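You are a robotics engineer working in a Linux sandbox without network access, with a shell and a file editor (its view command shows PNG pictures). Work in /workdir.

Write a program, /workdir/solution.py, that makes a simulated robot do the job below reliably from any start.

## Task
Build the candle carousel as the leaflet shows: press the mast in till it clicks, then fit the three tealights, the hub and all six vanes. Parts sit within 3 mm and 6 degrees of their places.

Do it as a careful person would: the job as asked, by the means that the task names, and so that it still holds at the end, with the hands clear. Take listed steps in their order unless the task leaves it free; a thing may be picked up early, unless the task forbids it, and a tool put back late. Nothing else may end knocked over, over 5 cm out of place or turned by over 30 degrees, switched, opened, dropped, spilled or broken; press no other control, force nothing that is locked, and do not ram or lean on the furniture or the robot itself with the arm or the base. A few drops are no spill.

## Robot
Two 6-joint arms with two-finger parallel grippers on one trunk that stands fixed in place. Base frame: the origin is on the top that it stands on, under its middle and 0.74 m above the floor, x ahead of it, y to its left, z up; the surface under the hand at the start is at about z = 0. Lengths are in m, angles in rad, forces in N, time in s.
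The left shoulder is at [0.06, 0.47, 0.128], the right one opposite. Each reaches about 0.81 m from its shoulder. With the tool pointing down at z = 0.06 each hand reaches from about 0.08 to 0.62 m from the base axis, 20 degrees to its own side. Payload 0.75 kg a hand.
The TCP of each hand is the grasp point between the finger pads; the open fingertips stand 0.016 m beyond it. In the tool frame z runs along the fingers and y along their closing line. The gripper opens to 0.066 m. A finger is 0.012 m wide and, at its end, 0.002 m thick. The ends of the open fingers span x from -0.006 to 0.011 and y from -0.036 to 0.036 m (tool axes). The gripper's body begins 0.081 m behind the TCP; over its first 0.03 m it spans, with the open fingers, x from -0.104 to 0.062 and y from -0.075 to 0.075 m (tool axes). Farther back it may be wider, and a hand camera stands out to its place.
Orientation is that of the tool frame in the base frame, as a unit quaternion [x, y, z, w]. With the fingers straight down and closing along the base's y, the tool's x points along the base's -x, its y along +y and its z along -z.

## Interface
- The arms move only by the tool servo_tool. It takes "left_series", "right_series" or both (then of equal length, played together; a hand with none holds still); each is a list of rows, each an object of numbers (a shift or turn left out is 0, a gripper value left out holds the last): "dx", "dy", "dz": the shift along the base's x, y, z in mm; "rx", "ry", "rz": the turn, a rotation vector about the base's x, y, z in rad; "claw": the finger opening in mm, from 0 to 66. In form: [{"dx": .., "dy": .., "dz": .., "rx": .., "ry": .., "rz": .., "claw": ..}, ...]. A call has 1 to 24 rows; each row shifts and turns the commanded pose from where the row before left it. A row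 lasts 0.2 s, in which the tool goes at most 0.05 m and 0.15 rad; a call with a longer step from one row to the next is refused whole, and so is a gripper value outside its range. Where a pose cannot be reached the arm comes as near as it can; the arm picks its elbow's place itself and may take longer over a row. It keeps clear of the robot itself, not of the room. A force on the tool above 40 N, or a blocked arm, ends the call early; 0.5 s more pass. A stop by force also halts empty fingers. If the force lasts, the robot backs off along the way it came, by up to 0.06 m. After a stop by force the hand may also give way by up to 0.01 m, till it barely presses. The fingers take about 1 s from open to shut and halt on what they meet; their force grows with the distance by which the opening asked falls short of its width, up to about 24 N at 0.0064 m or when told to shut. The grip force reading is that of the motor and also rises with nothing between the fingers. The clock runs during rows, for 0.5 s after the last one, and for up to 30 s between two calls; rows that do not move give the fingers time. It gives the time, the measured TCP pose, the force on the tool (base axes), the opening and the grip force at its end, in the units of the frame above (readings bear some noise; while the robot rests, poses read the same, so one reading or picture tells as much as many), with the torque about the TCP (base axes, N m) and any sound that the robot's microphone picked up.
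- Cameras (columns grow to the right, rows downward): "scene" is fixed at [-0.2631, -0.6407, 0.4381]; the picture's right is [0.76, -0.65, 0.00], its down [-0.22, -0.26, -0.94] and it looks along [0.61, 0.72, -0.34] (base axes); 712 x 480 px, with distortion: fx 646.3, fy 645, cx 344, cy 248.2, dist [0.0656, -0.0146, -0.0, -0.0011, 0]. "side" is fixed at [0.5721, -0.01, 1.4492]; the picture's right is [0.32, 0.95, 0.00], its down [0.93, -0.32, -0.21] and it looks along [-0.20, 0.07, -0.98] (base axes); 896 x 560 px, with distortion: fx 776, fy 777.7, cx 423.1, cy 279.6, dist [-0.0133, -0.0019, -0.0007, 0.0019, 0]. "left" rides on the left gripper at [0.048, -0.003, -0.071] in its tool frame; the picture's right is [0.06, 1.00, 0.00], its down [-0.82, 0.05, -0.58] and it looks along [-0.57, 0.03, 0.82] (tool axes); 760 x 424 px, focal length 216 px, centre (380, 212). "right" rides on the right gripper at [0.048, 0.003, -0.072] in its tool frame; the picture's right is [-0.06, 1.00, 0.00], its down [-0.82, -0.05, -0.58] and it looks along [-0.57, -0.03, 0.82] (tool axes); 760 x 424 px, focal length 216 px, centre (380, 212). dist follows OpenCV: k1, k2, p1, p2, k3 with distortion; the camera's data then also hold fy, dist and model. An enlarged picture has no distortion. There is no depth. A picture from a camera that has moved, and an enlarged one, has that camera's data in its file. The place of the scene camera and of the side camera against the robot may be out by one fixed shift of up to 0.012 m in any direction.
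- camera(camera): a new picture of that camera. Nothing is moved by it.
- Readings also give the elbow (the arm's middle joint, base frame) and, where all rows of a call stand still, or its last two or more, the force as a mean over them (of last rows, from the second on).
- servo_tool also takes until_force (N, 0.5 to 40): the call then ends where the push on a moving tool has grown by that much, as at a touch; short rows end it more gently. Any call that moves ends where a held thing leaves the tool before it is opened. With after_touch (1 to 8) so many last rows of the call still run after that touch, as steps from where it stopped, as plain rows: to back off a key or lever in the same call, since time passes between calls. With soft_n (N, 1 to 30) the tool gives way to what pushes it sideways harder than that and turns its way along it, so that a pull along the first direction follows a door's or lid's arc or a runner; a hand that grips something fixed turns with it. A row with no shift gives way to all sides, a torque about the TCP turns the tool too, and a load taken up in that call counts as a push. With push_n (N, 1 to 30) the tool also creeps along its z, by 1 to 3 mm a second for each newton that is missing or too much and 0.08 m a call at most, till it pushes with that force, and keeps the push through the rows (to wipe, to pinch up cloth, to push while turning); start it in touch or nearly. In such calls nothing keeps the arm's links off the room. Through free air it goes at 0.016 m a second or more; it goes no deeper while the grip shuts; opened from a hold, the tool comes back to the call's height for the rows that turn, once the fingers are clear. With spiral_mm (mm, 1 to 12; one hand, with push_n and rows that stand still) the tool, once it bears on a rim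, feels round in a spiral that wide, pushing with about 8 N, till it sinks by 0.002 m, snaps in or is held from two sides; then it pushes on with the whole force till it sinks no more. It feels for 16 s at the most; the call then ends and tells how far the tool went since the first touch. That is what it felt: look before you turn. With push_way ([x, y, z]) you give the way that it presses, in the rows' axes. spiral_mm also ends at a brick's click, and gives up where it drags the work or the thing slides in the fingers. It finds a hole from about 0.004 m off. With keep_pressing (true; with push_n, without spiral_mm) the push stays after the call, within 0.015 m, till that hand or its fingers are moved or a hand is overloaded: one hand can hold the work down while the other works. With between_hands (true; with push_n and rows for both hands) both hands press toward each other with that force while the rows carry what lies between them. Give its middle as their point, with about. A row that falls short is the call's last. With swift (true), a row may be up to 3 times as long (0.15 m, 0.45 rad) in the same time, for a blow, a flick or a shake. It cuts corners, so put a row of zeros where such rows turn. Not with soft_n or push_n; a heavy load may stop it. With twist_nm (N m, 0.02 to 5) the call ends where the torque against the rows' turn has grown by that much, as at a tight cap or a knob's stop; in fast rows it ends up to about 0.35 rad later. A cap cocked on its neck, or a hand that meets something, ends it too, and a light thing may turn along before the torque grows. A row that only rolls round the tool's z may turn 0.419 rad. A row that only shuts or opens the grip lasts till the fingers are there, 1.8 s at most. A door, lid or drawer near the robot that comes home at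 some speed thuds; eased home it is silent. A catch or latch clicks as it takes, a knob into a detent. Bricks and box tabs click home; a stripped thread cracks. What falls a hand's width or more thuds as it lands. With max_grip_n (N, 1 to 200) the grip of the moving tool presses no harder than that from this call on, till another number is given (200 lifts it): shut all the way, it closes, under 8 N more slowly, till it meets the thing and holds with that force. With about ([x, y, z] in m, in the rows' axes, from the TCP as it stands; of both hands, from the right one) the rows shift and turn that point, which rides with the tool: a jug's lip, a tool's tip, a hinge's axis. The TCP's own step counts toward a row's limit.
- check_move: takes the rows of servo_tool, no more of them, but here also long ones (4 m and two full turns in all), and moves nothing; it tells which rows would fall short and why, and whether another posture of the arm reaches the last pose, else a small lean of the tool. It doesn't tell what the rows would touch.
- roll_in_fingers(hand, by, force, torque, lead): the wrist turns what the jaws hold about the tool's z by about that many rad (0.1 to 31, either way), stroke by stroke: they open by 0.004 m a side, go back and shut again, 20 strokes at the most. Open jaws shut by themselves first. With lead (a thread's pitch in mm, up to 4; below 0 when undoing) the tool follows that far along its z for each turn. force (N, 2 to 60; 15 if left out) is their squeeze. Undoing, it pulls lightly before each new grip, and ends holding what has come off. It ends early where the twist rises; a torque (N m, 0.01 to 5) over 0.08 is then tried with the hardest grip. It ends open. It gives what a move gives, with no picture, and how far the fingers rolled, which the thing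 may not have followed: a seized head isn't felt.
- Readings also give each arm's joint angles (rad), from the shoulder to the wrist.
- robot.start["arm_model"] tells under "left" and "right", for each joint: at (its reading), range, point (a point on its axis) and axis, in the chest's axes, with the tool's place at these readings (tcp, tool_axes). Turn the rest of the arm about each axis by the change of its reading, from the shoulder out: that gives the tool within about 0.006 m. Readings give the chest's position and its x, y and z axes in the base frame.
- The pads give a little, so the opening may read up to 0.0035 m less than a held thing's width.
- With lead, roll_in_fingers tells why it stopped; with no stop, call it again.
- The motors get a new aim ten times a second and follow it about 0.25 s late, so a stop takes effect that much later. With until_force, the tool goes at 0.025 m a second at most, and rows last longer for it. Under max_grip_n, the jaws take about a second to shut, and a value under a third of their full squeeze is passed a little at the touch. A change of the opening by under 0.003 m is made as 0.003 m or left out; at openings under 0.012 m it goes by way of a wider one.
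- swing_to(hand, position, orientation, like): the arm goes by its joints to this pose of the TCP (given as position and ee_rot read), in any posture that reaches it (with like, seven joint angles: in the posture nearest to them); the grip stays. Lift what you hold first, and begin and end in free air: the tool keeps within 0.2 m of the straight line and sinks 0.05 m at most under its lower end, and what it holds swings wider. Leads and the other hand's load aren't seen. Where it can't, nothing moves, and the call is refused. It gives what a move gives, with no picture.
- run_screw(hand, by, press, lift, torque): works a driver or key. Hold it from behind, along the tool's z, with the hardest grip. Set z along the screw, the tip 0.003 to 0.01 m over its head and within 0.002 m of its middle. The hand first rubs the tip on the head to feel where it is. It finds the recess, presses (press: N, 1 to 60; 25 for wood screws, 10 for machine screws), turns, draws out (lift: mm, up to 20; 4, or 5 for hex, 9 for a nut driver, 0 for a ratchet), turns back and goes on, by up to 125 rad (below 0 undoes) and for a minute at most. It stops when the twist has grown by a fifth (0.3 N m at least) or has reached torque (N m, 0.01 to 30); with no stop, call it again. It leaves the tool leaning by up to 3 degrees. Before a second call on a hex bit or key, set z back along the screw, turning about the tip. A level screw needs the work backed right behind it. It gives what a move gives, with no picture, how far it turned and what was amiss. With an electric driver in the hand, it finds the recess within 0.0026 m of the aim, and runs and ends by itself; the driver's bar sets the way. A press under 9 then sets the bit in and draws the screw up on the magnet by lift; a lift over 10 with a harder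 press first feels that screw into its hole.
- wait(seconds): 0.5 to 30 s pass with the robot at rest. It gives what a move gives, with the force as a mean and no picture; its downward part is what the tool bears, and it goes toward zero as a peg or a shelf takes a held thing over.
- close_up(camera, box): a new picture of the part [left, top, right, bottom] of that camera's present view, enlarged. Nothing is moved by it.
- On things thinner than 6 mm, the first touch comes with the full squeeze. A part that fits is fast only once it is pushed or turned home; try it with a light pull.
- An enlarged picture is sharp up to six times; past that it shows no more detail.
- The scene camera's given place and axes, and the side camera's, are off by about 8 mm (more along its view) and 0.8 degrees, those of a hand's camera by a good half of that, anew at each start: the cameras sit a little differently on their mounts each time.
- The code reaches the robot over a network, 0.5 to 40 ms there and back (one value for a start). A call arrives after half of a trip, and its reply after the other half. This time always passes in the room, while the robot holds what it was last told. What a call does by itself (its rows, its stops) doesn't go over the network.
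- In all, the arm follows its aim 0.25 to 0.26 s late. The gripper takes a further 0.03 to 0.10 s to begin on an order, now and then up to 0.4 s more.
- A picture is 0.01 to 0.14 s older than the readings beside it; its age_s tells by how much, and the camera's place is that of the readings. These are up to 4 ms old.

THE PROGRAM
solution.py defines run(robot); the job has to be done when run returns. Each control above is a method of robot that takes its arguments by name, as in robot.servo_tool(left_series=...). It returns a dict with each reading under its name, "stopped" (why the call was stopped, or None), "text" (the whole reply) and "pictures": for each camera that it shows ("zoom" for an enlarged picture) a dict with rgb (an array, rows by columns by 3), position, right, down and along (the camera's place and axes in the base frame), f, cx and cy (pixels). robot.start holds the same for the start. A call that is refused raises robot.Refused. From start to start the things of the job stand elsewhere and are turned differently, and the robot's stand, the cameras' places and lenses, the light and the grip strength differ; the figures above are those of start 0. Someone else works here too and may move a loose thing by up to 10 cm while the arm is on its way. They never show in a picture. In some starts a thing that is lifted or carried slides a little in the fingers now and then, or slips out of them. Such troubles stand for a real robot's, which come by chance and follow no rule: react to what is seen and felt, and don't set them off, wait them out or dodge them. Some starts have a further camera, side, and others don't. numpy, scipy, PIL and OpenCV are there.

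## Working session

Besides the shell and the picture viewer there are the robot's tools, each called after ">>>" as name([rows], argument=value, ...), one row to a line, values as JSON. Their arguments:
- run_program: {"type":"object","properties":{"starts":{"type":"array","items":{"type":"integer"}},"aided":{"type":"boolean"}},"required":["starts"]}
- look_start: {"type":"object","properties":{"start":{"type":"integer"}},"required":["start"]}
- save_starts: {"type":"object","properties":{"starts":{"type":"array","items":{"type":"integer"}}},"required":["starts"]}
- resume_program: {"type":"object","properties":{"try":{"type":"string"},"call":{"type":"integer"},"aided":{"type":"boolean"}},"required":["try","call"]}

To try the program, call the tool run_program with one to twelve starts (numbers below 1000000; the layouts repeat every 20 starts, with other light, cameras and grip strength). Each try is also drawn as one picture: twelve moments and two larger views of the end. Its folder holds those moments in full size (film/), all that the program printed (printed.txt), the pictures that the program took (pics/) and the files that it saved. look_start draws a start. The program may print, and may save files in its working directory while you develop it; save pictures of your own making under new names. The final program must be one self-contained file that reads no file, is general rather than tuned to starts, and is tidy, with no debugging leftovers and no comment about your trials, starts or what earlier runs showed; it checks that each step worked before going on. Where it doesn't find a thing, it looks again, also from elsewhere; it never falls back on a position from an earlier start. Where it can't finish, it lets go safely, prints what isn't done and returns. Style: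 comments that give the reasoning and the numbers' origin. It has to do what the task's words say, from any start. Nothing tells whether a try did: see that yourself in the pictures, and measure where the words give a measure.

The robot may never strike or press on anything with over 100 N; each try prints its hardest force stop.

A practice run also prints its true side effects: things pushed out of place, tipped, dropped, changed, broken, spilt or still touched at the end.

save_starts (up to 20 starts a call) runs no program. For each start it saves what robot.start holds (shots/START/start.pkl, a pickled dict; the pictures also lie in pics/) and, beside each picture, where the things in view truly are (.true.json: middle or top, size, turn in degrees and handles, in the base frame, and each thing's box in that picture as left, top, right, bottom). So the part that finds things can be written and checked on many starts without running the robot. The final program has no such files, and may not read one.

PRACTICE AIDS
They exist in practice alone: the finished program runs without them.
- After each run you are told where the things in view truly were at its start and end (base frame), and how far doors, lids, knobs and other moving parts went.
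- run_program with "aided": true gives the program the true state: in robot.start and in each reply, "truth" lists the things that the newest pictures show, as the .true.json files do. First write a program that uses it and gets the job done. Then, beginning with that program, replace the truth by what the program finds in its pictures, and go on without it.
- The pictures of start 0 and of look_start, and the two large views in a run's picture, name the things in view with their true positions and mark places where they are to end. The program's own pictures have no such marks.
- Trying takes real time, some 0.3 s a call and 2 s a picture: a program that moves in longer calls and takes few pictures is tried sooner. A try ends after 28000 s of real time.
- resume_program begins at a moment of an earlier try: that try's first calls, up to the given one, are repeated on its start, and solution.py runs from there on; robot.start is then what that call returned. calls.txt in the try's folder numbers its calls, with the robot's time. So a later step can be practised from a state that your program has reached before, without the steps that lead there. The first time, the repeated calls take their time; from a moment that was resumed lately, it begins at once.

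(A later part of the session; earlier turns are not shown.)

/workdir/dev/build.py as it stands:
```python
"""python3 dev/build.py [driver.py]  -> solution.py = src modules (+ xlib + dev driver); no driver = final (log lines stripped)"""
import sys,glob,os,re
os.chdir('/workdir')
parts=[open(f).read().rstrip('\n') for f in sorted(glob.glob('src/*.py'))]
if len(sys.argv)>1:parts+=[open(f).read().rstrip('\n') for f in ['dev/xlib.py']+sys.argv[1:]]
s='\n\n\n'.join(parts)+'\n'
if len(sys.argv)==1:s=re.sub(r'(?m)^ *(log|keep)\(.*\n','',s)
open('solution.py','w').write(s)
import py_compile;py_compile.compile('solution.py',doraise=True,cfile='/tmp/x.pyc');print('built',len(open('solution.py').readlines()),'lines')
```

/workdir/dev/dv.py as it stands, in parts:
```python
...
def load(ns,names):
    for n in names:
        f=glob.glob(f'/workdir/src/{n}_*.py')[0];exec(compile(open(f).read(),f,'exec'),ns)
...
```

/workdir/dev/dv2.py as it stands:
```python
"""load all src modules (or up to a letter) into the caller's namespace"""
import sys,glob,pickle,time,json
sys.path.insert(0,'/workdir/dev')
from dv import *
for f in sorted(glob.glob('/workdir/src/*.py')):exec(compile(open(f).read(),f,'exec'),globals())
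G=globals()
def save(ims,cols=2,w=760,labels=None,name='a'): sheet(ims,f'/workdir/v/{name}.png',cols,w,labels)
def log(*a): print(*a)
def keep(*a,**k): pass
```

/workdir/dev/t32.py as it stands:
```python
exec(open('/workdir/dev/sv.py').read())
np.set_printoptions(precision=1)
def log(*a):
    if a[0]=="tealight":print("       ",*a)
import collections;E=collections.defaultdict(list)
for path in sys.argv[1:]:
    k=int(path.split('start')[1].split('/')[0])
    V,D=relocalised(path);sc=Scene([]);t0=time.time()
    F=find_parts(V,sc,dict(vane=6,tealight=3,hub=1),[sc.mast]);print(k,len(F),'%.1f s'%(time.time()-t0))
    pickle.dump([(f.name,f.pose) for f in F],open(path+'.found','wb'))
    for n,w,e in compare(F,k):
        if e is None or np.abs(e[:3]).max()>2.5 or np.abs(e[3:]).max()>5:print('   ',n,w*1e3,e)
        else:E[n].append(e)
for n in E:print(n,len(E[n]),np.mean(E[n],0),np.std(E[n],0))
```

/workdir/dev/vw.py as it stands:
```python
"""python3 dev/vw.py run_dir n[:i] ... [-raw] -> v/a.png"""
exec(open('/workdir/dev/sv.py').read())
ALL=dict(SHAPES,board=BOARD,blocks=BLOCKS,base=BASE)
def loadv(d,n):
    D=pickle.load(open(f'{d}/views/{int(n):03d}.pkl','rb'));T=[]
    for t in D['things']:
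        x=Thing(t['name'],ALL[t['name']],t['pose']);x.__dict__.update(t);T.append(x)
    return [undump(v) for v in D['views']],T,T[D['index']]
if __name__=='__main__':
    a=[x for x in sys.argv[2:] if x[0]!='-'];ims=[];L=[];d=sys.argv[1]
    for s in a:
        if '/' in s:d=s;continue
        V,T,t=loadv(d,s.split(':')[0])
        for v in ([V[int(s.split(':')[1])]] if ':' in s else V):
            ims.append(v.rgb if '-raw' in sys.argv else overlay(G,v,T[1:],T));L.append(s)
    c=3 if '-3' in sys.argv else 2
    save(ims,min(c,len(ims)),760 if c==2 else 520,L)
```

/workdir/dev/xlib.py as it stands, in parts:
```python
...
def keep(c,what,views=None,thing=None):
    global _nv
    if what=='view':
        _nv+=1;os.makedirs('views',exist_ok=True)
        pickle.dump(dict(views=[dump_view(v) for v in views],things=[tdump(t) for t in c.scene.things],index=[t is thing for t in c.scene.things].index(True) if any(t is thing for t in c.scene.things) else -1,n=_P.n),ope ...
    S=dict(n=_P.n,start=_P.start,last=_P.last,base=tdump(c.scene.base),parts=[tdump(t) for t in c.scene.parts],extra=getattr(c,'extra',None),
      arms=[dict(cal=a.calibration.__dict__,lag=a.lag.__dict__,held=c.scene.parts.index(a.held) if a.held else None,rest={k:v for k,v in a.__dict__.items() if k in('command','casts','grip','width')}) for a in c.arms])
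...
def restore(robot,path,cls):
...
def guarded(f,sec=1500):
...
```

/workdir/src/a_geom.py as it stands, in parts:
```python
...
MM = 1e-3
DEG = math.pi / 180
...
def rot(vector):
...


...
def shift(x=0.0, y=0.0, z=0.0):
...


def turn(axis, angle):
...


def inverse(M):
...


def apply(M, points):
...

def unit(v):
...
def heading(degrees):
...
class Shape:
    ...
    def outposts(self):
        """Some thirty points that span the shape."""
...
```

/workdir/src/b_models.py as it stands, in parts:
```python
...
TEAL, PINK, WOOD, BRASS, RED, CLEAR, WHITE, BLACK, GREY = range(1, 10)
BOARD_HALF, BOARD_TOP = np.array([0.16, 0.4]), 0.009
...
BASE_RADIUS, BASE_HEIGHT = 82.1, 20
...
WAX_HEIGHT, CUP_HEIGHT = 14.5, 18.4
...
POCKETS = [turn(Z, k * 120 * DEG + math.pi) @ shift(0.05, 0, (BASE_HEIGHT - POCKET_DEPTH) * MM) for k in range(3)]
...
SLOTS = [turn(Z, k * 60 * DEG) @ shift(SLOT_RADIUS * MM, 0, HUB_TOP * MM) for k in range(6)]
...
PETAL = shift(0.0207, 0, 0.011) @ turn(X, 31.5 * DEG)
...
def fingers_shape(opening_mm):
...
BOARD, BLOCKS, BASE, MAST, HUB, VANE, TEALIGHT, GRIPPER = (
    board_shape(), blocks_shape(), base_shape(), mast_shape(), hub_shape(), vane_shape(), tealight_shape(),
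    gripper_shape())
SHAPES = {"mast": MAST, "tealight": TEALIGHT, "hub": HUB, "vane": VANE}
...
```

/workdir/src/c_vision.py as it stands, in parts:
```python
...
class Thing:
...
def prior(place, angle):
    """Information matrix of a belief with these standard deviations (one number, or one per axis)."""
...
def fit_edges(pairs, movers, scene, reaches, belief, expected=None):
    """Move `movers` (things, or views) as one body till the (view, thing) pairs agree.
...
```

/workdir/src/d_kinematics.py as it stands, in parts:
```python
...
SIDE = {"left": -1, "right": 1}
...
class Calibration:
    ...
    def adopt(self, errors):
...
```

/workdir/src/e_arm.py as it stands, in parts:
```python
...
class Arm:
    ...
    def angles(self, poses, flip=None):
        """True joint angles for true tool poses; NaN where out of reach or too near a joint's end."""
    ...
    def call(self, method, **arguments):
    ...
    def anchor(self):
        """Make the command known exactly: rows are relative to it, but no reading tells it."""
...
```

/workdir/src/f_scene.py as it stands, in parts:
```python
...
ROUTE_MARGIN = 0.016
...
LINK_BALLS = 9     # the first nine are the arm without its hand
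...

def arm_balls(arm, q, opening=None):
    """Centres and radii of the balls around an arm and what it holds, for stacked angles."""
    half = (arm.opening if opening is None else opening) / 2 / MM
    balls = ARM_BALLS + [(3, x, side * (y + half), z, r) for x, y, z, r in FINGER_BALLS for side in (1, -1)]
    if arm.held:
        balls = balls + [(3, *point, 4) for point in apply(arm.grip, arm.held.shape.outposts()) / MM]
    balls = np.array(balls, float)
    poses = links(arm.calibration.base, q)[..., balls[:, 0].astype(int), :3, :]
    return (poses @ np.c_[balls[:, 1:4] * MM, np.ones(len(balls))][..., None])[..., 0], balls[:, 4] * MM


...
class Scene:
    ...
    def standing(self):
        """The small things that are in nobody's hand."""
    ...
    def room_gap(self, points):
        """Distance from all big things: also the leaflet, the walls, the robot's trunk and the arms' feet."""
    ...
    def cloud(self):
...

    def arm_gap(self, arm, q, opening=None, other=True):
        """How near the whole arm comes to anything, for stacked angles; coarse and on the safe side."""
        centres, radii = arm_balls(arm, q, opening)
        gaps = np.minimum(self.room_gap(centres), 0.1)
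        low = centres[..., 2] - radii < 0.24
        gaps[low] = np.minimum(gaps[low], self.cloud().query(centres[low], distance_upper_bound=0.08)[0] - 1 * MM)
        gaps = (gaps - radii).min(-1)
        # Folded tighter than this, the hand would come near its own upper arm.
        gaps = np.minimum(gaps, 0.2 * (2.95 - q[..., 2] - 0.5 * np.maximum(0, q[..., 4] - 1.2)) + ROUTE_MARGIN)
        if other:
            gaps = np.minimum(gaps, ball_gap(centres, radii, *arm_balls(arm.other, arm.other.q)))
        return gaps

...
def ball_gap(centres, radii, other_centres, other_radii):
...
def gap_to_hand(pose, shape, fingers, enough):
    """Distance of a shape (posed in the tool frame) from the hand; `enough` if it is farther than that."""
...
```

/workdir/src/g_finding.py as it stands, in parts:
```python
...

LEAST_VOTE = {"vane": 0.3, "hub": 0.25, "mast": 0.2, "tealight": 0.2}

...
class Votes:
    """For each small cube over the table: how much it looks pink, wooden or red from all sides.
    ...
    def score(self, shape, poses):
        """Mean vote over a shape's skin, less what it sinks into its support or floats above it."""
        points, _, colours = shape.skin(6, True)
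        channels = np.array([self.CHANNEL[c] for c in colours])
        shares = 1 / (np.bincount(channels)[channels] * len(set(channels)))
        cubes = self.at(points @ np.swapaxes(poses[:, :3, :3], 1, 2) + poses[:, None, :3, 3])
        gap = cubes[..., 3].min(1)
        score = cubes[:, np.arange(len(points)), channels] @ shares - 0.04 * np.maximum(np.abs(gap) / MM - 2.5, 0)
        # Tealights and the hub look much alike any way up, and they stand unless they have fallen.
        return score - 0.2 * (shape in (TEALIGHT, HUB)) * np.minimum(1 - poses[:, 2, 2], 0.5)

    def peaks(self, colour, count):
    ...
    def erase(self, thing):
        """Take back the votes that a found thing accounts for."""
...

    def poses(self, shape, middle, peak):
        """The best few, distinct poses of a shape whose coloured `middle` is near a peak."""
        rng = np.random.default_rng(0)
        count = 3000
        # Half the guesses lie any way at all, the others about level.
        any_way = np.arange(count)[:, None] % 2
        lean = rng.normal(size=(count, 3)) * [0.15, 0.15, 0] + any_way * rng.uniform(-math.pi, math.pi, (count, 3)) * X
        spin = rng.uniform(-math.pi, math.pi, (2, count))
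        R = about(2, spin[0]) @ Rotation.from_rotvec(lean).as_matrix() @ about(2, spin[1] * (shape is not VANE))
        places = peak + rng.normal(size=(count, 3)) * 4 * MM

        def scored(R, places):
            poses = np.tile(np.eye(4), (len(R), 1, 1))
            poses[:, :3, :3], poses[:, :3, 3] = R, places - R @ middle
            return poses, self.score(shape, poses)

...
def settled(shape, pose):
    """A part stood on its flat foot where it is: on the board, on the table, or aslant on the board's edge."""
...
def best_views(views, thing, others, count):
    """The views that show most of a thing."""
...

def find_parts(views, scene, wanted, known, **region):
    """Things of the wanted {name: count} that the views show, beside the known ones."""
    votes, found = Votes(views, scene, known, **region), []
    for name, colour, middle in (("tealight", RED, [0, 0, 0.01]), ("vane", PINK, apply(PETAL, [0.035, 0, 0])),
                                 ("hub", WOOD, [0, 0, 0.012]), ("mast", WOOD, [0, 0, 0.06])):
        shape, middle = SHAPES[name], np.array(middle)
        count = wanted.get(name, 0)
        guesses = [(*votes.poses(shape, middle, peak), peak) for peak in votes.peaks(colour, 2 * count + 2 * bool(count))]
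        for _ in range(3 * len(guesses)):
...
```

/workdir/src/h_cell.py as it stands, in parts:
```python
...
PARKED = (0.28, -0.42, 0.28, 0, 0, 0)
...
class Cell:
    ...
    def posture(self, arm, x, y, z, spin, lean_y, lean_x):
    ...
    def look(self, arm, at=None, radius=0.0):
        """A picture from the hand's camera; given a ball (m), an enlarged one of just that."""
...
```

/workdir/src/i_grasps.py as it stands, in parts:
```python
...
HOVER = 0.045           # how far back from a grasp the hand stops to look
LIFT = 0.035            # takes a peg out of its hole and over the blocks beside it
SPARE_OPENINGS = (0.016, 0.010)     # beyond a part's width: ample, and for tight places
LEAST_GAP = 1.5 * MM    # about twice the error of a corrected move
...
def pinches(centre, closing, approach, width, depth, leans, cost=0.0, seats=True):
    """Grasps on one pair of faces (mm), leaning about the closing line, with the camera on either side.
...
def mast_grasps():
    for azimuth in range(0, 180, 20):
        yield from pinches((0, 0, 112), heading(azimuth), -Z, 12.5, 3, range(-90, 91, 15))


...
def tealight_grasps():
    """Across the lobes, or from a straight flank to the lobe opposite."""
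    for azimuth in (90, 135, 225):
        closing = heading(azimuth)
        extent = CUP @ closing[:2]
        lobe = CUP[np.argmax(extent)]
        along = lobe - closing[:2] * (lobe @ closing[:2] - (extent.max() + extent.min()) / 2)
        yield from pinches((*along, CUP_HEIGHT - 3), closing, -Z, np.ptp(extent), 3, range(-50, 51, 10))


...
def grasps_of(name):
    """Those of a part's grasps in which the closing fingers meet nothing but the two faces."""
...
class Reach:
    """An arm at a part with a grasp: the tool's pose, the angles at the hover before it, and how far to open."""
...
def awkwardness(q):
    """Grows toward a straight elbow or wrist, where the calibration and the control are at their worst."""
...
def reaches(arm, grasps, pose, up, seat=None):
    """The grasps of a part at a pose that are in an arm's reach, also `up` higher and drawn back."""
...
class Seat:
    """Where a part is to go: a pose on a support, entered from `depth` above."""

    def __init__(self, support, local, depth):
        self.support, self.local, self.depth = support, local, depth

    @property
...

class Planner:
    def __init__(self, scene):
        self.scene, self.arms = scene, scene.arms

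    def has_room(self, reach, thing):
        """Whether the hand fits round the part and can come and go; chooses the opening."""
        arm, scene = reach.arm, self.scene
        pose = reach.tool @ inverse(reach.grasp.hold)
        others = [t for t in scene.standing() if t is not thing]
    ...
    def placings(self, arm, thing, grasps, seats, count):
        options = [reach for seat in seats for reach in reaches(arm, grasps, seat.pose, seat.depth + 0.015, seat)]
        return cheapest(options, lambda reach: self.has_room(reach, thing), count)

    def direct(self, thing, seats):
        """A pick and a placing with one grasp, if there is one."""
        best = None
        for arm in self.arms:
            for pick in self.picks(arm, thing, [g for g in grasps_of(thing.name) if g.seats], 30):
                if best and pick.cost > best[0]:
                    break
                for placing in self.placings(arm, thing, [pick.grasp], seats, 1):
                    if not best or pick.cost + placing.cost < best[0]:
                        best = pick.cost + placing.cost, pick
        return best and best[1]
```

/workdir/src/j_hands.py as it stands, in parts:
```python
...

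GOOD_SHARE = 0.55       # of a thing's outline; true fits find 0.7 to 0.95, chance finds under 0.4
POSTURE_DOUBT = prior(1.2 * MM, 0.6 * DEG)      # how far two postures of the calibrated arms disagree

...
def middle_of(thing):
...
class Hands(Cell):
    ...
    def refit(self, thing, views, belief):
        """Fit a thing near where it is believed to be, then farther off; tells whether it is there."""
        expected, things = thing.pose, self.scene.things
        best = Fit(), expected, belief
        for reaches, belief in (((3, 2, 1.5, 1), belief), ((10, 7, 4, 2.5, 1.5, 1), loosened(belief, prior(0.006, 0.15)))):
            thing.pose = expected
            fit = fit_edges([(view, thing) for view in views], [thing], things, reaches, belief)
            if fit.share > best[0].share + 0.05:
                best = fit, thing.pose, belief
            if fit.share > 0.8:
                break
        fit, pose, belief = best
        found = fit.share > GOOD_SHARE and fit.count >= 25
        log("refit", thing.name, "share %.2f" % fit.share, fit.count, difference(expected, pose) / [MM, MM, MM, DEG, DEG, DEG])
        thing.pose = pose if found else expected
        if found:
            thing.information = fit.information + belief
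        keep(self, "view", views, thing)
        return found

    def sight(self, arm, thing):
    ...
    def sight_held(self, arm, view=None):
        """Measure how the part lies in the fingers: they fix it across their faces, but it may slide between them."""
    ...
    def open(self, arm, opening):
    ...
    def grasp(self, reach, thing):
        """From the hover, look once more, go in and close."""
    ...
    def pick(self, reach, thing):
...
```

```bash
cd /workdir; python3 - <<'E'
s=open('/workdir/src/g_finding.py').read()
s=s.replace('''        score = cubes[:, np.arange(len(points)), channels] @ shares - 0.04 * np.maximum(np.abs(gap) / MM - 2.5, 0)
        # Tealights and the hub look much alike any way up, and they stand unless they have fallen.
        return score - 0.2 * (shape in (TEALIGHT, HUB)) * np.minimum(1 - poses[:, 2, 2], 0.5)
''','''        return cubes[:, np.arange(len(points)), channels] @ shares - 0.04 * np.maximum(np.abs(gap) / MM - 2.5, 0)
''')
s=s.replace("def poses(self, shape, middle, peak):","def poses(self, shape, middle, peak, upright):")
s=s.replace("any_way = np.arange(count)[:, None] % 2\n","any_way = np.arange(count)[:, None] % 2 * (not upright)\n")
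s=s.replace("            return poses, self.score(shape, poses)","            return poses, self.score(shape, poses) - upright * np.maximum(0.95 - R[:, 2, 2], 0) * 5")
a=s.index("def find_parts")
s=s[:a]+'''def best_fit(name, poses, upright, views, votes, others):
    """Of some rough poses, the one that fits the pictures' edges best: (fit, thing)."""
    shape, belief = SHAPES[name], prior(3 * MM, 0.15)
    if upright:
        # The votes can't tell where the hub's slots are, nor surely which bulge of a heart is its point.
        spins = (0, 15, 30, 45) if shape is HUB else (0, 120, 240)
        poses = [settled(shape, pose @ turn(Z, spin * DEG)) for pose in poses[:1 if shape is HUB else 3] for spin in spins]
        belief = prior([3 * MM, 3 * MM, 0.3 * MM], [0.01, 0.01, 0.15])
    ranked = []
    for pose in poses:
        thing = Thing(name, shape, pose)
        pairs = [(view, thing) for view in best_views(views, thing, others, 5)]
        fit = fit_edges(pairs, [thing], others, (4, 3, 2, 1.5), belief)
        thing.information = fit.information + belief
        ranked.append((fit.agreement + votes.score(shape, thing.pose[None])[0], fit, thing))
    log(name, np.array([r[0] for r in ranked]), "share %.2f" % max(ranked, key=lambda r: r[0])[1].share, thing.pose[:3, 3] / MM)
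    return max(ranked, key=lambda entry: entry[0])[1:]


def find_parts(views, scene, wanted, known, **region):
    """Things of the wanted {name: count} that the views show, beside the known ones."""
    votes, found = Votes(views, scene, known, **region), []
    # Tealights and the hub look much alike any way up; they are sought fallen only if none stands.
    for name, upright in (("tealight", True), ("vane", False), ("hub", True), ("mast", False), ("hub", False),
                          ("tealight", False)):
        shape, (colour, middle, least) = SHAPES[name], LOOKS[name]
        count = wanted.get(name, 0) - sum(thing.name == name for thing in found)
        peaks = votes.peaks(colour, 2 * count + 2) if count else []
        guesses = [(*votes.poses(shape, middle, peak, upright), peak) for peak in peaks]
        for _ in range(3 * len(guesses)):
            if not count or not guesses:
                break
            poses, score, peak = guesses.pop(np.argmax([guess[1] for guess in guesses]))
            if score < least:
                break
            # A part found meanwhile may have taken this guess's votes.
            if votes.score(shape, poses[0][None])[0] < score - 0.05:
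                guesses.append((*votes.poses(shape, middle, peak, upright), peak))
                continue
            fit, thing = best_fit(name, poses, upright, views, votes, scene.fixed + known + found)
            if fit.share > shape.least_share:
                found.append(thing)
                votes.erase(thing)
                count -= 1
    return found
'''
s=s.replace('''LEAST_VOTE = {"vane": 0.3, "hub": 0.25, "mast": 0.2, "tealight": 0.2}''','''# The colour that gives a part away, the middle of that colour on it, and the least vote that a real one gets.
LOOKS = {"vane": (PINK, apply(PETAL, [0.035, 0, 0]), 0.3), "hub": (WOOD, 0.012 * Z, 0.25),
         "mast": (WOOD, 0.06 * Z, 0.2), "tealight": (RED, 0.01 * Z, 0.2)}''')
open('/workdir/src/g_finding.py','w').write(s)
s=open('/workdir/src/b_models.py').read()
s+='''# The share of a thing's outline that a true fit finds at the least; brass and glass show theirs poorly.
BASE.least_share, HUB.least_share, VANE.least_share, TEALIGHT.least_share, MAST.least_share = 0.55, 0.55, 0.52, 0.45, 0.4
'''
open('/workdir/src/b_models.py','w').write(s)
s=open('/workdir/src/j_hands.py').read()
s=s.replace('''GOOD_SHARE = 0.55       # of a thing's outline; true fits find 0.7 to 0.95, chance finds under 0.4
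''','').replace("fit.share > GOOD_SHARE","fit.share > thing.shape.least_share")
open('/workdir/src/j_hands.py','w').write(s)
E
timeout 400 python3 dev/t32.py runs/014_start*/survey.pkl | cut -c1-120
```

```text
        tealight [1.1 0.5 0.5 1.1 0.6 0.5] share 0.68 [-67.8 121.8   8.2]
        tealight [1.1 0.5 0.5 1.1 0.6 0.5 1.1 0.5 0.6] share 0.69 [-131.6  -18.4    9.1]
        tealight [1.  0.5 0.6 1.  0.5 0.6 1.  0.5 0.6] share 0.62 [-132.4   72.6    8.7]
21 10 6.9 s
        tealight [1.  0.5 0.5 1.  0.5 0.5] share 0.65 [-125.5  292.2    8.9]
        tealight [1.  0.5 0.5 1.  0.5 0.5] share 0.63 [-68.4 364.3   8.6]
        tealight [0.8 0.3 0.5] share 0.64 [-177.2  207.4    4.3]
25 9 6.8 s
    vane [-219. -219.   11.] None
        tealight [1.  0.5 0.5] share 0.66 [-112.6  367.7    8.9]
        tealight [1.2 0.6 0.5 1.2 0.5 0.5 1.2 0.6 0.5] share 0.80 [-210.2  -44.8   -0.2]
        tealight [1.1 0.6 0.6 1.1 0.6 0.6] share 0.74 [-167.   307.6    5.1]
30 10 6.5 s
        tealight [0.9 0.5 0.5 0.9 0.4 0.4 0.9 0.5 0.5] share 0.60 [-88.6 389.4   8.6]
        tealight [0.8 0.5 0.5 0.8 0.4 0.5] share 0.45 [-160.2    3.3    9. ]
        tealight [0.8 0.5 0.5 0.7 0.5 0.5 0.6 0.5 0.7] share 0.42 [-155.7   -0.6    7.9]
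        tealight [1.  0.5 0.6 1.  0.5 0.6 1.  0.4 0.6] share 0.69 [-155.4   -2.2    9.3]
        tealight [0.8 0.4 0.5 0.5 0.6 0.3 0.5 0.6 0.4] share 0.63 [-165.3  245.1    6.6]
34 10 6.9 s
        tealight [1.1 0.5 0.5 1.1 0.5 0.5 1.1 0.5 0.6] share 0.70 [-136.5  260.9    8.6]
        tealight [1.  0.5 0.6 0.9 0.5 0.6] share 0.61 [-66.9 142.3   9.3]
        tealight [1.  0.5 0.5 1.  0.5 0.6 1.  0.5 0.6] share 0.67 [-137.8   23.     8.8]
35 10 6.4 s
        tealight [1.  0.6 0.5] share 0.61 [-120.4  374.5    8.4]
        tealight [1.  0.5 0.5 1.  0.5 0.6 1.  0.5 0.6] share 0.65 [-150.8  -55.2    8.7]
        tealight [1.  0.6 0.6] share 0.63 [-64.4 150.    8.8]
36 10 6.1 s
        tealight [1.  0.5 0.5 1.  0.5 0.4] share 0.64 [-55.1 381.6   8.8]
        tealight [1.1 0.6 0.5] share 0.72 [-75.  285.    9.1]
        tealight [0.9 0.5 0.4 0.9 0.4 0.5] share 0.72 [-166.1  261.9    5.4]
37 10 6.0 s
        tealight [1.1 0.5 0.6 1.1 0.6 0.6 1.1 0.6 0.6] share 0.66 [-132.9  -23.1    8.8]
        tealight [1.  0.5 0.5 1.  0.5 0.5 1.  0.5 0.5] share 0.72 [-153.2  277.9    8.4]
        tealight [1.  0.5 0.5 1.  0.5 0.5] share 0.64 [-93.1 168.3   9.6]
38 10 6.8 s
tealight 24 [-0.1  0.4 -0.7 -0.2  0.3] [0.3 0.4 0.4 1.  1.7]
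hub 8 [ 0.2  0.2  1.1 -0.1  0.3] [0.2 0.2 0.1 0.2 0.3]
vane 47 [-0.  -0.1 -0.2 -0.1 -0.3] [0.4 0.6 0.5 0.4 1.1]
```

```bash
cd /workdir; cat > dev/x_3.py <<'E'
def run(robot):
    def go():
        c=restore(robot,'/workdir/runs/015_start21/state_mast_over.pkl',Hands);a=c.left;sc=c.scene;m=sc.mast
        seat=Seat(sc.base,c.extra,.014);pt=apply(a.grip,np.zeros(3))
        def st(tag):log(tag,(apply(a.pose,pt)-seat.pose[:3,3])*1e3,a.reply['left_contact_force'],a.opening)
        for h in(.017,.009,.004,0):
            a.go(shift(z=h)@seat.pose@inverse(a.grip),.003,within=1*MM if h>.015 else None,point=pt);st(h)
        keep(c,'view',[c.look(a.other,seat.pose[:3,3]+[0,0,.02],.03)],m)
        for f in(8,14,20,28):
            r=a.call(a.robot.servo_tool,left_series=[{}]*6,push_n=f,push_way=[0,0,-1]);st(f);log(r['text'][:330] if f>8 else r['text'])
            if 'click' in r['text']:break
        keep(c,'view',[c.look(a.other,seat.pose[:3,3]+[0,0,.02],.03)],m)
        a.anchor();st('anchored');c.sight_held(a);log(m.pose)
        c.open(a,.03);a.go(a.pose@shift(z=-.05),.02);m.pose=seat.pose;c.sight(a,m);keep(c,'mast_in')
    guarded(go,400)
E
python3 dev/build.py dev/x_3.py
```

```text
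built 1966 lines
```

>>> resume_program(try="015_start21", call=89)

```text
start 21: the program ran to its end; ended at 150 s after 17 calls; force stops 0; side effects: none; picture: runs/017_start21/film.png
truly, at the start (base frame, m): red heart tealight middle [0.302, 0.048, 0.021], turned 91.0 degrees; red heart tealight middle [0.238, 0.001, 0.021], turned -115.0 degrees; red heart tealight middle [0.241, -0.088, 0.021], turned 30.0 degrees; fan hub middle [0.345, 0.26, 0.026], turned 160.0 degrees; petal vane middle [0.193, -0.364, 0.01], turned 52.0 degrees; petal vane middle [0.358, -0.246, 0.029], turned -90.0 degrees; petal vane middle [0.396, -0.207, 0.02], turned -81.0 degrees; petal vane middle [0.171, -0.18, 0.011], turned -47.0 degrees; petal vane middle [0.385, -0.407, 0.016], turned -47.0 degrees; petal vane middle [0.521, -0.351, 0.022], turned -132.0 degrees; brass mast middle [0.443, 0.08, 0.088], turned -90.0 degrees; carousel base middle [0.363, -0.07, 0.019], turned -90.0 degrees; teal work board middle [0.373, -0.07, 0.014], turned -90.0 degrees
truly, at the end (base frame, m): red heart tealight middle [0.257, 0.127, 0.021], turned 83.0 degrees; red heart tealight middle [0.238, 0.001, 0.021], turned -115.0 degrees; red heart tealight middle [0.242, -0.088, 0.021], turned 30.0 degrees; fan hub middle [0.345, 0.26, 0.026], turned 160.0 degrees; petal vane middle [0.193, -0.364, 0.01], turned 52.0 degrees; petal vane middle [0.358, -0.246, 0.029], turned -90.0 degrees; petal vane middle [0.396, -0.207, 0.02], turned -81.0 degrees; petal vane middle [0.171, -0.18, 0.011], turned -47.0 degrees; petal vane middle [0.385, -0.407, 0.016], turned -47.0 degrees; petal vane middle [0.521, -0.351, 0.022], turned -132.0 degrees; brass mast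 middle [0.363, -0.07, 0.09], turned -149.0 degrees; carousel base middle [0.363, -0.07, 0.019], turned -90.0 degrees; teal work board middle [0.373, -0.07, 0.014], turned -90.0 degrees; candle carousel leaflet middle [0.65, -0.055, 0.133], turned -91.0 degrees
```

```bash
cd /workdir; cut -c1-400 runs/017_start21/log.txt
```

```text
  89     0 resume offset [ 0. -0.  0.]
  89     0 resume offset [0. 0. 0.]
  92   136 0.017 [ 0.32 -0.81 17.32] [-4.5, 7.0, -3.2] 0.012
  93   137 0.009 [ 0.26 -0.38  8.72] [3.3, -3.9, 1.4] 0.012
  94   138 0.004 [ 0.68 -0.72  5.57] [1.2, -1.1, 1.8] 0.012
  95   139 0 [ 0.12 -0.77  3.94] [-3.2, 5.1, 2.0] 0.012
  96   139    view 1
  97   141 8 [ 2.29 -5.64  3.61] [2.7, -3.8, 10.9] 0.012
  97   141 clock: 141.2
left_position: [0.3624, -0.062, 0.1352]
left_ee_rot: [0.793, -0.547, 0.217, 0.154]
left_contact_force: [2.7, -3.8, 10.9]
left_mean force: [0.93, -1.53, 8.65]
left_wrist_torque: [0.16, 0.07, -0.03]
left_opening: 0.012
left_finger_force: 32.8
left_joint angles: [1.019, 0.578, 0.0, 1.127, 0.133, 0.909, 2.897]
left_elbow: [0.1719, 0.288, 0.3468]
right_position: [0.3951, -0.1225, 0.1105]
right_ee_rot: [-0.014, 0.927, 0.318, -0.198]
right_contact_force: [-3.3, -2.1, 1.1]
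right_mean force: [-3.9, -2.28, 0.51]
right_wrist_torque: [-0.05, 0.01, 0.09]
right_opening: 0.066
right_finger_force: 0.1
right_joint angles: [0.513, 0.485, 0.0, 1.466, 0.792, 1.342, 0.23]
right_elbow: [0.2281, -0.376, 0.3659]
left joints allow a turn about the tool's z of: [5.934, -0.175]
chest position: [-0.0001, 0.0001, 0.1281]
chest axes: [[1.0, 0.0, 0.0001], [0.0, 1.0, 0.0], [-0.0001, 0.0, 1.0]]
  98   143 14 [ 3.71 -9.24  3.4 ] [2.1, -5.8, 15.3] 0.012
  98   143 clock: 142.9
left_position: [0.3631, -0.0637, 0.1347]
left_ee_rot: [0.792, -0.546, 0.224, 0.159]
left_contact_force: [2.1, -5.8, 15.3]
left_mean force: [2.79, -4.67, 12.93]
left_wrist_torque: [0.19, 0.15, -0.01]
left_opening: 0.012
left_finger_force: 32.6
left_joint angles: [1.019, 0.574, 0.0, 1.14, 0.138, 0.883, 2.896]
left_elb
  99   145 TEXT heard: snap
  99   145 20 [  4.97 -11.74   2.9 ] [-0.7, 2.6, 19.8] 0.012
  99   145 clock: 144.6
left_position: [0.3635, -0.0644, 0.1339]
left_ee_rot: [0.79, -0.544, 0.231, 0.163]
left_contact_force: [-0.7, 2.6, 19.8]
left_mean force: [1.19, -1.46, 17.74]
left_wrist_torque: [0.14, 0.14, -0.06]
left_opening: 0.012
left_finger_force: 33.2
left_joint angles: [1.019, 0.567, 0.0, 1.162, 0.143, 0.852, 2.89]
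left_elbo
 100   146 28 [  6.77 -15.33   0.31] [-3.1, 5.8, 24.3] 0.012
 100   146 clock: 146.3
left_position: [0.3643, -0.0659, 0.1309]
left_ee_rot: [0.787, -0.543, 0.239, 0.168]
left_contact_force: [-3.1, 5.8, 24.3]
left_mean force: [-2.48, 4.81, 24.54]
left_wrist_torque: [0.03, 0.12, 0.0]
left_opening: 0.012
left_finger_force: 32.8
left_joint angles: [1.019, 0.565, 0.0, 1.183, 0.15, 0.813, 2.883]
left_elbow
 101   146    view 2
 102   147 anchored [  6.82 -15.39   0.23] [-1.4, 3.1, -1.0] 0.012
 103   147 refit mast share 0.61 36 [-0.03  0.06  1.31 -0.07 -0.01 -0.01]
 103   147    view 3
 103   147 [[ 0.5   0.86 -0.03 -0.  ]
 [-0.86  0.5   0.08 -0.01]
 [ 0.08 -0.01  1.    0.02]
 [ 0.    0.    0.    1.  ]]
 106   150 refit mast share 0.80 220 [ 0.33 -0.4   2.12 -0.03  0.06  0.16]
 106   150    view 4
 106   150 STATE mast_in call 106
 106   150 real 49.820271015167236 cpu 0.757200484
```

```bash
cd /workdir
python3 - <<'E'
s=open('/workdir/src/i_grasps.py').read()
s=s.replace('''        yield from pinches((0, 0, 112), heading(azimuth), -Z, 12.5, 3, range(-90, 91, 15))
''','''        for grasp in pinches((0, 0, 112), heading(azimuth), -Z, 12.5, 3, range(-90, 91, 15)):
            # The camera can't see the foot from straight above it.
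            grasp.cost += 3 * (np.linalg.norm(apply(grasp.hold, [0.048, 0, -0.072])[:2]) < 0.035)
            yield grasp
''')
s=s.replace('''        yield from pinches((*along, CUP_HEIGHT - 3), closing, -Z, np.ptp(extent), 3, range(-50, 51, 10))
''','''        yield from pinches((*along, CUP_HEIGHT - 3.5), closing, -Z, np.ptp(extent), 3, range(-50, 51, 10))
        # For one that has fallen over.
        yield from pinches((*along, 6), closing, Z, np.ptp(extent), 3, range(-100, 101, 25), 1, False)
''')
a=s.index("    def direct(self")
s=s[:a]+'''    def direct(self, thing, seats):
        """The best pick from which the same grasp can also seat the part, with that placing."""
        grasps, pairs = [g for g in grasps_of(thing.name) if g.seats], []
        for arm in self.arms:
            picks = {reach.grasp: reach for reach in reaches(arm, grasps, thing.pose, LIFT)}
            for seat in seats:
                for placing in reaches(arm, list(picks), seat.pose, seat.depth + OVER, seat):
                    pairs.append(Pair(picks[placing.grasp], placing, seat.cost))
        return self.best_pair(pairs, thing, lambda pair: True)

    def best_pair(self, pairs, thing, check):
        """The cheapest pair whose two reaches have room and that passes a check; None if there is none."""
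        room, best, checks = {}, None, 0
        for pair in sorted(pairs, key=lambda p: p.cost):
            if best and pair.cost >= best.cost or checks > 150:
                break
            for reach in (pair.pick, pair.placing):
                if reach not in room:
                    room[reach], checks = self.has_room(reach, thing), checks + 0.25
                if not room[reach]:
                    break
            else:
                if not best or pair.cost < best.cost:
                    checks += 1
                    if check(pair) and (not best or pair.cost < best.cost):
                        best = pair
        return best

    def spots(self, thing):
        """Free places on the board, in reach of both arms, to stand a part on."""
        others = cKDTree(np.vstack([apply(t.pose, t.shape.corners)[:, :2] for t in self.scene.standing() if t is not thing]))
        spots = []
        for x, y in itertools.product((-0.13, -0.1, -0.06), np.arange(-0.2, 0.21, 0.04)):
            free = min(others.query([x, y])[0], math.hypot(x - self.scene.base.pose[0, 3], y) - BASE_RADIUS * MM)
            if free > thing.shape.radius + 0.008:
                spots.append((abs(y) + 0.2 * max(0.05 - free, 0) / 0.05, x, y))
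        return [Seat(self.scene.board, shift(x, y, BOARD_TOP) @ turn(Z, spin * DEG), 0.0, cost)
                for cost, x, y in sorted(spots)[:4] for spin in range(0, 360, 30)]

    def by_way_of_board(self, thing, seats):
        """A pick, and a place to stand the part on from which another grasp can seat it."""
        spots, onward = self.spots(thing), {}
        grasps = [g for g in grasps_of(thing.name) if g.seats]
        pairs = []
        for arm in self.arms:
            picks = {reach.grasp: reach for reach in reaches(arm, grasps, thing.pose, LIFT)}
            pairs += [Pair(picks[placing.grasp], placing, spot.cost) for spot in spots
                      for placing in reaches(arm, list(picks), spot.pose, OVER, spot)]

        def leads_on(pair):
            spot = pair.placing.seat
            if spot not in onward and len(onward) < 16:
                pose, thing.pose = thing.pose, spot.pose
                onward[spot] = self.direct(thing, seats)
                thing.pose = pose
            return onward.get(spot) is not None

        return self.best_pair(pairs, thing, leads_on)

    def meeting(self, giver, given, taker, taken, thing):
        """Where two hands can hold a part at once, with these grasps: (giver's reach, taker's reach), or None."""
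        openings = []
        for mine, theirs in ((given, taken), (taken, given)):
            beside = [Thing("fingers", fingers_shape(round(theirs.width / MM)), theirs.hold),
                      Thing("gripper", GRIPPER, theirs.hold)]
            opening = max(mine.width + 0.012, 0.015)
            for back in (0, 0.012, 0.028):
                tool = inverse(mine.hold @ shift(z=-back))
                fingers = fingers_shape(round(opening / MM))
                if any(gap_to_hand(tool @ t.pose, t.shape, fingers, 0.005) < 2.5 * LEAST_GAP for t in beside):
                    return None
            openings.append(opening)
        # The hands face each other across the robot, pointing downward as far as they can.
        z1, z2 = given.hold[:3, 2], taken.hold[:3, 2]
        across = unit(z1 - z2)
        down = unit(np.cross(across, np.cross(z1 + z2 + 0.01 * given.hold[:3, 0], across)))
        own = np.c_[across, down, np.cross(across, down)]
        toward = SIDE[giver.side] * Y
        R = np.array([rot(a * DEG * Z) @ rot(b * DEG * X) @ rot(c * DEG * toward) @ np.c_[toward, -Z, np.cross(toward, -Z)]
                      for a in (-40, -20, 0, 20, 40) for b in (-25, 0, 25) for c in range(-180, 180, 30)]) @ own.T
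        R = R[((R @ z1)[:, 2] < 0.2) & ((R @ z2)[:, 2] < 0.2)]
        middle = (giver.calibration.base[:3, 3] + taker.calibration.base[:3, 3]) / 2
        places = np.array([(x, middle[1] + y, z) for x in (-0.17, -0.12) for y in (-0.12, 0, 0.12) for z in (0.09, 0.14)])
        poses = np.tile(np.eye(4), (len(places), len(R), 1, 1))
        poses[..., :3, :3], poses[..., :3, 3] = R, places[:, None] - R @ thing.shape.centre
        poses = poses.reshape(-1, 4, 4)
        q = np.array([arm.angles(np.array([poses @ g.hold, poses @ g.hold @ shift(z=-HOVER)]), 1)
                      for arm, g in ((giver, given), (taker, taken))])
        cost = awkwardness(q[:, 0]).sum(0) + 4 * poses[:, 2, 3] + np.where(np.abs(q[:, 0] - q[:, 1]).max((0, 2)) < 0.8, 0, np.nan)
        for k in [k for k in np.argsort(cost)[:40] if np.isfinite(cost[k])]:
            balls = [arm_balls(arm, q[i, 0, k], openings[i], False) for i, arm in enumerate((giver, taker))]
            if (min(self.scene.arm_gap(arm, q[i, :, k], openings[i], False, False).min()
                    for i, arm in enumerate((giver, taker))) > ROUTE_MARGIN
                    and self.scene.room_gap(apply(poses[k], thing.shape.outposts())).min() > ROUTE_MARGIN
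                    and self.scene.cloud().query(apply(poses[k], thing.shape.outposts()))[0].min() > ROUTE_MARGIN
                    and min(ball_gap(*(b[:LINK_BALLS] for b in balls[i]), *balls[1 - i]) for i in (0, 1)) > 0.01):
                both = (Reach(giver, given, poses[k] @ given.hold, q[0, 0, k], cost[k]),
                        Reach(taker, taken, poses[k] @ taken.hold, q[1, 1, k], 0))
                both[0].opening, both[1].opening = openings
                return both
        return None

    def from_hand_to_hand(self, thing, seats, holding=None):
        """A pick for one hand (or the grasp it is `holding`), and a placing for the other, that can meet."""
        grasps, pairs = grasps_of(thing.name), []
        for giver in [holding.arm] if holding else self.arms:
            picks = [holding] if holding else self.picks(giver, thing, grasps, 14)
            placings = self.placings(giver.other, thing, [g for g in grasps if g.seats], seats, 14) if picks else []
            pairs += [Pair(pick, placing, placing.seat.cost) for pick in picks for placing in placings]
        best = None
        for pair in sorted(pairs, key=lambda p: p.cost):
            if best and pair.cost + 0.8 > best.cost:
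                break
            pair.meeting = self.meeting(pair.pick.arm, pair.pick.grasp, pair.placing.arm, pair.placing.grasp, thing)
            if pair.meeting:
                pair.extra += pair.meeting[0].cost
                best = pair if not best or pair.cost < best.cost else best
        return best
'''
s=s.replace('''    def __init__(self, support, local, depth):
        self.support, self.local, self.depth = support, local, depth
''','''    def __init__(self, support, local, depth, cost=0.0):
        self.support, self.local, self.depth, self.cost = support, local, depth, cost
''')
s=s.replace('''class Planner:''','''class Pair:
    """A pick and a placing; with a `meeting`, they are for different hands."""

    def __init__(self, pick, placing, extra):
        self.pick, self.placing, self.extra, self.meeting = pick, placing, extra, None

    @property
    def cost(self):
        return self.pick.cost + self.placing.cost + self.extra


class Planner:''')
s=s.replace("seat.depth + 0.015, seat)]","seat.depth + OVER, seat)]")
s=s.replace('''SPARE_OPENINGS =''','''OVER = 0.012            # how far over a seat's mouth a part is held for a look
SPARE_OPENINGS =''')
open('/workdir/src/i_grasps.py','w').write(s)
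s=open('/workdir/src/f_scene.py').read()
s=s.replace("def arm_balls(arm, q, opening=None):","def arm_balls(arm, q, opening=None, loaded=True):").replace("    if arm.held:\n        balls = balls","    if arm.held and loaded:\n        balls = balls")
s=s.replace("def arm_gap(self, arm, q, opening=None, other=True):","def arm_gap(self, arm, q, opening=None, other=True, loaded=True):").replace("        centres, radii = arm_balls(arm, q, opening)\n","        centres, radii = arm_balls(arm, q, opening, loaded)\n")
open('/workdir/src/f_scene.py','w').write(s)
E
cat > dev/off.py <<'E'
"""offline cell from a survey"""
exec(open('/workdir/dev/sv.py').read())
class FakeRobot: pass
def offline(path,cls=None):
    k=int(path.split('start')[1].split('/')[0]);r=FakeRobot();r.start=pickle.load(open(f'/workdir/shots/{k%20}/start.pkl','rb'))
    c=(cls or Hands)(r);D=pickle.load(open(path,'rb'))
    for a in c.arms:
        a.calibration.nominal_base,a.calibration.nominal_mount,e=D['cal'][a.side];a.calibration.adopt(e)
        a.read_angles=c.posture(a,*PARKED)-a.calibration.offsets
    c.scene.parts+=[Thing(n,SHAPES[n],p) for n,p in pickle.load(open(path+'.found','rb'))]
    return c
def desc(r):return '%s w%.0f lean%.0f c%.2f'%(r.arm.side[0],r.grasp.width*1e3,math.degrees(math.acos(-r.tool[2,2])),r.cost)
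E
cat > dev/t40.py <<'E'
exec(open('/workdir/dev/off.py').read())
for path in sys.argv[1:]:
    c=offline(path);sc=c.scene;P=c.planner;print(path,c.left.calibration.base[:2,3])
    def show(tag,p,t0):print('  ',tag,p and (desc(p.pick),desc(p.placing),'%.2f'%p.cost,p.meeting and (p.meeting[0].tool[:3,3]*1e3).round()),'%.1fs'%(time.time()-t0))
    seats=[Seat(sc.base,shift(z=.006)@turn(Z,k*30*DEG),.014) for k in range(12)]
    t0=time.time();p=P.direct(sc.mast,seats);show('mast',p,t0);sc.mast.pose=seats[0].pose
    seats=[Seat(sc.base,p,.008) for p in POCKETS]
    for t in [t for t in sc.parts if t.name=='tealight']:
        t0=time.time();p=P.direct(t,seats);show('tea',p,t0)
        if not p:
            t0=time.time();p=P.by_way_of_board(t,seats);show('  relay',p,t0)
            if p:t.pose=p.placing.seat.pose;p=P.direct(t,seats);show('  then',p,t0)
        s=p.placing.seat if p else seats[0];seats.remove(s);t.pose=s.pose
    hub=[t for t in sc.parts if t.name=='hub'][0];seats=[Seat(sc.mast,shift(z=.132)@turn(Z,k*20*DEG),.018) for k in range(18)]
    t0=time.time();p=P.direct(hub,seats);show('hub',p,t0);hub.pose=(p.placing.seat if p else seats[0]).pose
    seats=[Seat(hub,p,.014) for p in SLOTS]
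    for t in [t for t in sc.parts if t.name=='vane']:
        t0=time.time();p=P.direct(t,seats)
        if p:show('vane direct',p,t0)
        else:t0=time.time();p=P.from_hand_to_hand(t,seats);show('vane',p,t0)
        s=p.placing.seat if p else seats[0];seats.remove(s);t.pose=s.pose
E
timeout 550 python3 dev/t40.py runs/014_start{21,30,34}/survey.pkl
```

```text
runs/014_start21/survey.pkl [-0.317  0.541]
   mast ('l w12 lean30 c0.50', 'l w12 lean30 c0.54', '1.05', None) 0.4s
   tea ('l w39 lean9 c0.38', 'l w39 lean10 c0.73', '1.11', None) 0.7s
   tea ('r w39 lean9 c0.37', 'r w39 lean10 c0.66', '1.03', None) 0.5s
   tea ('r w39 lean9 c0.40', 'r w39 lean10 c0.65', '1.05', None) 0.3s
   hub ('l w15 lean30 c0.65', 'l w15 lean30 c0.75', '1.41', None) 1.3s
   vane ('r w5 lean44 c0.94', 'l w9 lean45 c0.97', '2.62', array([-187.,  -76.,   60.])) 2.3s
   vane ('l w7 lean25 c1.02', 'r w9 lean15 c0.53', '2.60', array([-153.,   99.,  108.])) 2.9s
   vane direct ('r w9 lean51 c0.73', 'r w9 lean15 c0.68', '1.41', None) 0.2s
   vane ('r w2 lean42 c0.64', 'l w9 lean45 c1.05', '2.44', array([-114.,  -66.,  109.])) 0.3s
   vane None 0.1s
   vane direct ('r w9 lean15 c0.58', 'r w9 lean15 c0.57', '1.15', None) 0.3s
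runs/014_start30/survey.pkl [-0.322  0.437]
   mast ('l w12 lean15 c0.39', 'l w12 lean15 c0.41', '0.80', None) 1.5s
   tea ('l w39 lean9 c0.37', 'l w39 lean10 c0.67', '1.03', None) 0.5s
   tea ('l w39 lean10 c0.39', 'l w39 lean10 c0.69', '1.08', None) 0.2s
   tea None 0.0s
     relay ('l w39 lean5 c0.37', 'l w39 lean10 c0.37', '0.80', None) 3.6s
     then ('r w43 lean20 c0.48', 'r w43 lean20 c0.87', '1.35', None) 4.0s
   hub ('l w15 lean15 c0.50', 'l w15 lean15 c0.53', '1.03', None) 2.1s
   vane None 0.0s
   vane ('r w2 lean43 c0.49', 'l w9 lean30 c0.66', '1.96', array([-155., -168.,  111.])) 2.8s
   vane ('r w2 lean42 c0.46', 'l w9 lean15 c0.68', '2.12', array([-150.,  -45.,   97.])) 4.4s
   vane None 0.8s
   vane direct ('r w9 lean40 c0.48', 'r w9 lean15 c0.66', '1.14', None) 0.2s
   vane None 0.2s
runs/014_start34/survey.pkl [-0.254  0.541]
   mast ('l w12 lean15 c0.40', 'l w12 lean15 c0.51', '0.91', None) 0.5s
   tea ('l w39 lean10 c0.36', 'l w39 lean10 c0.69', '1.04', None) 0.3s
   tea ('r w39 lean10 c0.36', 'r w39 lean10 c0.65', '1.01', None) 0.3s
   tea None 0.0s
     relay ('l w39 lean5 c0.40', 'l w39 lean20 c0.43', '0.89', None) 0.7s
     then ('r w39 lean10 c0.37', 'r w39 lean10 c0.65', '1.02', None) 1.0s
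   hub ('l w15 lean30 c0.68', 'l w15 lean30 c0.72', '1.40', None) 0.4s
   vane None 0.0s
   vane ('r w2 lean44 c0.50', 'l w9 lean30 c0.67', '2.12', array([-101.,  -59.,  104.])) 1.9s
   vane ('r w2 lean45 c0.93', 'l w9 lean45 c0.90', '2.56', array([-154.,   50.,  108.])) 2.6s
   vane None 0.2s
   vane None 0.1s
   vane direct ('r w9 lean30 c0.72', 'r w9 lean30 c0.66', '1.38', None) 0.1s
```

```bash
cd /workdir; cat > dev/t41.py <<'E'
exec(open('/workdir/dev/off.py').read())
import collections
for path in sys.argv[1:]:
    c=offline(path);sc=c.scene;P=c.planner;print(path)
    for t in [t for t in sc.parts if t.name=='vane']:
        out=[]
        for a in c.arms:
            R=reaches(a,grasps_of('vane'),t.pose,LIFT);ok=[r for r in R if P.has_room(r,t)]
            out.append((len(R),dict(collections.Counter(round(r.grasp.width*1e3) for r in ok))))
        print('  ',(middle_of(t)*1e3).round(),'up',t.pose[2,:3].round(2),out)
E
timeout 550 python3 dev/t41.py runs/014_start*/survey.pkl
```

```text
runs/014_start21/survey.pkl
   [  23. -137.   21.] up [ 0.01  0.35 -0.94] [(2, {}), (73, {9: 12, 7: 10, 5: 9})]
   [-202. -110.   10.] up [ 0.    0.71 -0.7 ] [(14, {7: 3, 5: 1}), (49, {7: 5, 5: 2})]
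   [  12. -337.   16.] up [-0.14 -0.78  0.61] [(0, {}), (65, {9: 4, 13: 4})]
   [-180. -294.    9.] up [ 0.11 -0.98  0.18] [(0, {}), (77, {13: 2, 2: 11})]
   [ 148. -282.   22.] up [ 0.35 -0.93 -0.12] [(0, {}), (67, {13: 3, 2: 19})]
   [ -15. -175.   29.] up [0. 0. 1.] [(6, {}), (71, {9: 34, 2: 1})]
runs/014_start25/survey.pkl
   [  80. -309.   16.] up [-0.12 -0.81  0.58] [(0, {}), (91, {13: 8})]
   [-198.   18.   13.] up [-0.03 -0.99  0.14] [(39, {13: 3, 2: 3}), (23, {13: 3, 2: 2})]
   [ -29. -396.   14.] up [-0.02 -0.99  0.11] [(0, {}), (78, {13: 3, 7: 1, 2: 7})]
   [ -14. -171.   21.] up [ 0.17 -0.99  0.02] [(10, {2: 4}), (69, {13: 11, 2: 6})]
   [ 108. -155.   19.] up [ 0.12 -0.97  0.19] [(6, {}), (69, {13: 3, 2: 9})]
runs/014_start30/survey.pkl
   [  74. -212.   16.] up [-0.18 -0.73  0.66] [(8, {}), (36, {})]
   [ -81. -377.   19.] up [ 0.11 -0.98  0.19] [(0, {}), (72, {13: 8, 2: 5})]
   [  79. -326.   20.] up [ 0.11 -0.98  0.18] [(0, {}), (72, {13: 11, 2: 7})]
   [ -89. -114.   19.] up [ 0.1  -0.97  0.2 ] [(34, {}), (39, {13: 7, 2: 2})]
   [ -31. -255.   23.] up [-0.01 -0.61  0.79] [(6, {}), (59, {9: 21})]
   [119. 195.  19.] up [ 0.13 -0.98  0.18] [(72, {}), (0, {})]
runs/014_start34/survey.pkl
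   [ -63. -367.   14.] up [ 0.01 -0.87  0.5 ] [(0, {}), (56, {})]
   [  57. -346.   19.] up [ 0.1  -0.97  0.21] [(0, {}), (99, {13: 6, 2: 10})]
   [-164. -236.    9.] up [ 0.12 -0.98  0.17] [(0, {}), (77, {13: 1, 2: 8})]
   [  65. -121.   21.] up [ 0.13 -0.99  0.1 ] [(13, {}), (59, {13: 8, 7: 1, 2: 3})]
   [ 145. -242.   19.] up [ 0.32 -0.93  0.14] [(0, {}), (76, {2: 12})]
   [ -15. -175.   29.] up [-0. -0.  1.] [(12, {9: 3}), (72, {9: 34})]
runs/014_start35/survey.pkl
   [ 56. 226.  19.] up [ 0.07 -0.96  0.27] [(79, {}), (7, {})]
   [ -63. -350.   19.] up [ 0.11 -0.98  0.19] [(0, {}), (78, {13: 8, 2: 15})]
   [-148.  -67.   20.] up [ 0.17 -0.98  0.1 ] [(24, {13: 2, 2: 1}), (59, {13: 4, 7: 1, 2: 14})]
   [-195. -204.    6.] up [-0.02 -0.91  0.41] [(2, {}), (39, {})]
   [  65. -402.   13.] up [-0.13 -0.89  0.43] [(0, {}), (63, {13: 4})]
   [ 129. -206.   19.] up [ 0.12 -0.97  0.2 ] [(0, {}), (55, {13: 8, 2: 5})]
runs/014_start36/survey.pkl
   [ -34. -403.   14.] up [-0.08 -0.94  0.33] [(0, {}), (68, {13: 3, 2: 4})]
   [  24. -149.   18.] up [ 0.07 -0.97  0.25] [(25, {13: 1, 2: 4}), (35, {13: 5})]
   [ 102. -275.   19.] up [ 0.12 -0.98  0.17] [(7, {}), (50, {13: 10})]
   [ -90. -182.   17.] up [-0.24 -0.13  0.96] [(27, {9: 8}), (52, {9: 27})]
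   [  92. -150.   19.] up [ 0.11 -0.98  0.17] [(29, {}), (43, {13: 5})]
   [-102. -278.   29.] up [ 0.01 -0.01  1.  ] [(5, {}), (54, {9: 40, 2: 2})]
runs/014_start37/survey.pkl
   [-125. -315.   19.] up [ 0.1  -0.98  0.18] [(0, {}), (63, {13: 8, 2: 12})]
   [  84. -374.   14.] up [-0.21 -0.76  0.61] [(0, {}), (80, {9: 19})]
   [-213.   17.   12.] up [-0.    0.31 -0.95] [(25, {7: 6}), (19, {9: 9, 5: 4})]
   [131. 132.  20.] up [ 0.11 -0.98  0.18] [(56, {13: 2, 2: 2}), (15, {2: 2})]
   [  64. -267.   29.] up [0. 0. 1.] [(0, {}), (64, {9: 26})]
   [ -15. -175.   29.] up [0.   0.01 1.  ] [(17, {9: 8}), (66, {9: 34})]
runs/014_start38/survey.pkl
   [ 112. -334.   18.] up [ 0.07 -0.96  0.26] [(0, {}), (56, {13: 8, 2: 2})]
   [116. -74.  19.] up [ 0.11 -0.98  0.18] [(20, {}), (52, {13: 4})]
   [   7. -369.   14.] up [ 0.01 -0.87  0.49] [(0, {}), (62, {})]
   [  59. -207.   20.] up [ 0.    0.73 -0.68] [(1, {}), (55, {7: 9})]
   [-167. -106.   12.] up [ 0.01 -0.8   0.6 ] [(13, {}), (32, {13: 1})]
   [-206. -194.   10.] up [ 0.11 -0.98  0.15] [(6, {2: 4}), (45, {13: 6, 2: 10})]
```

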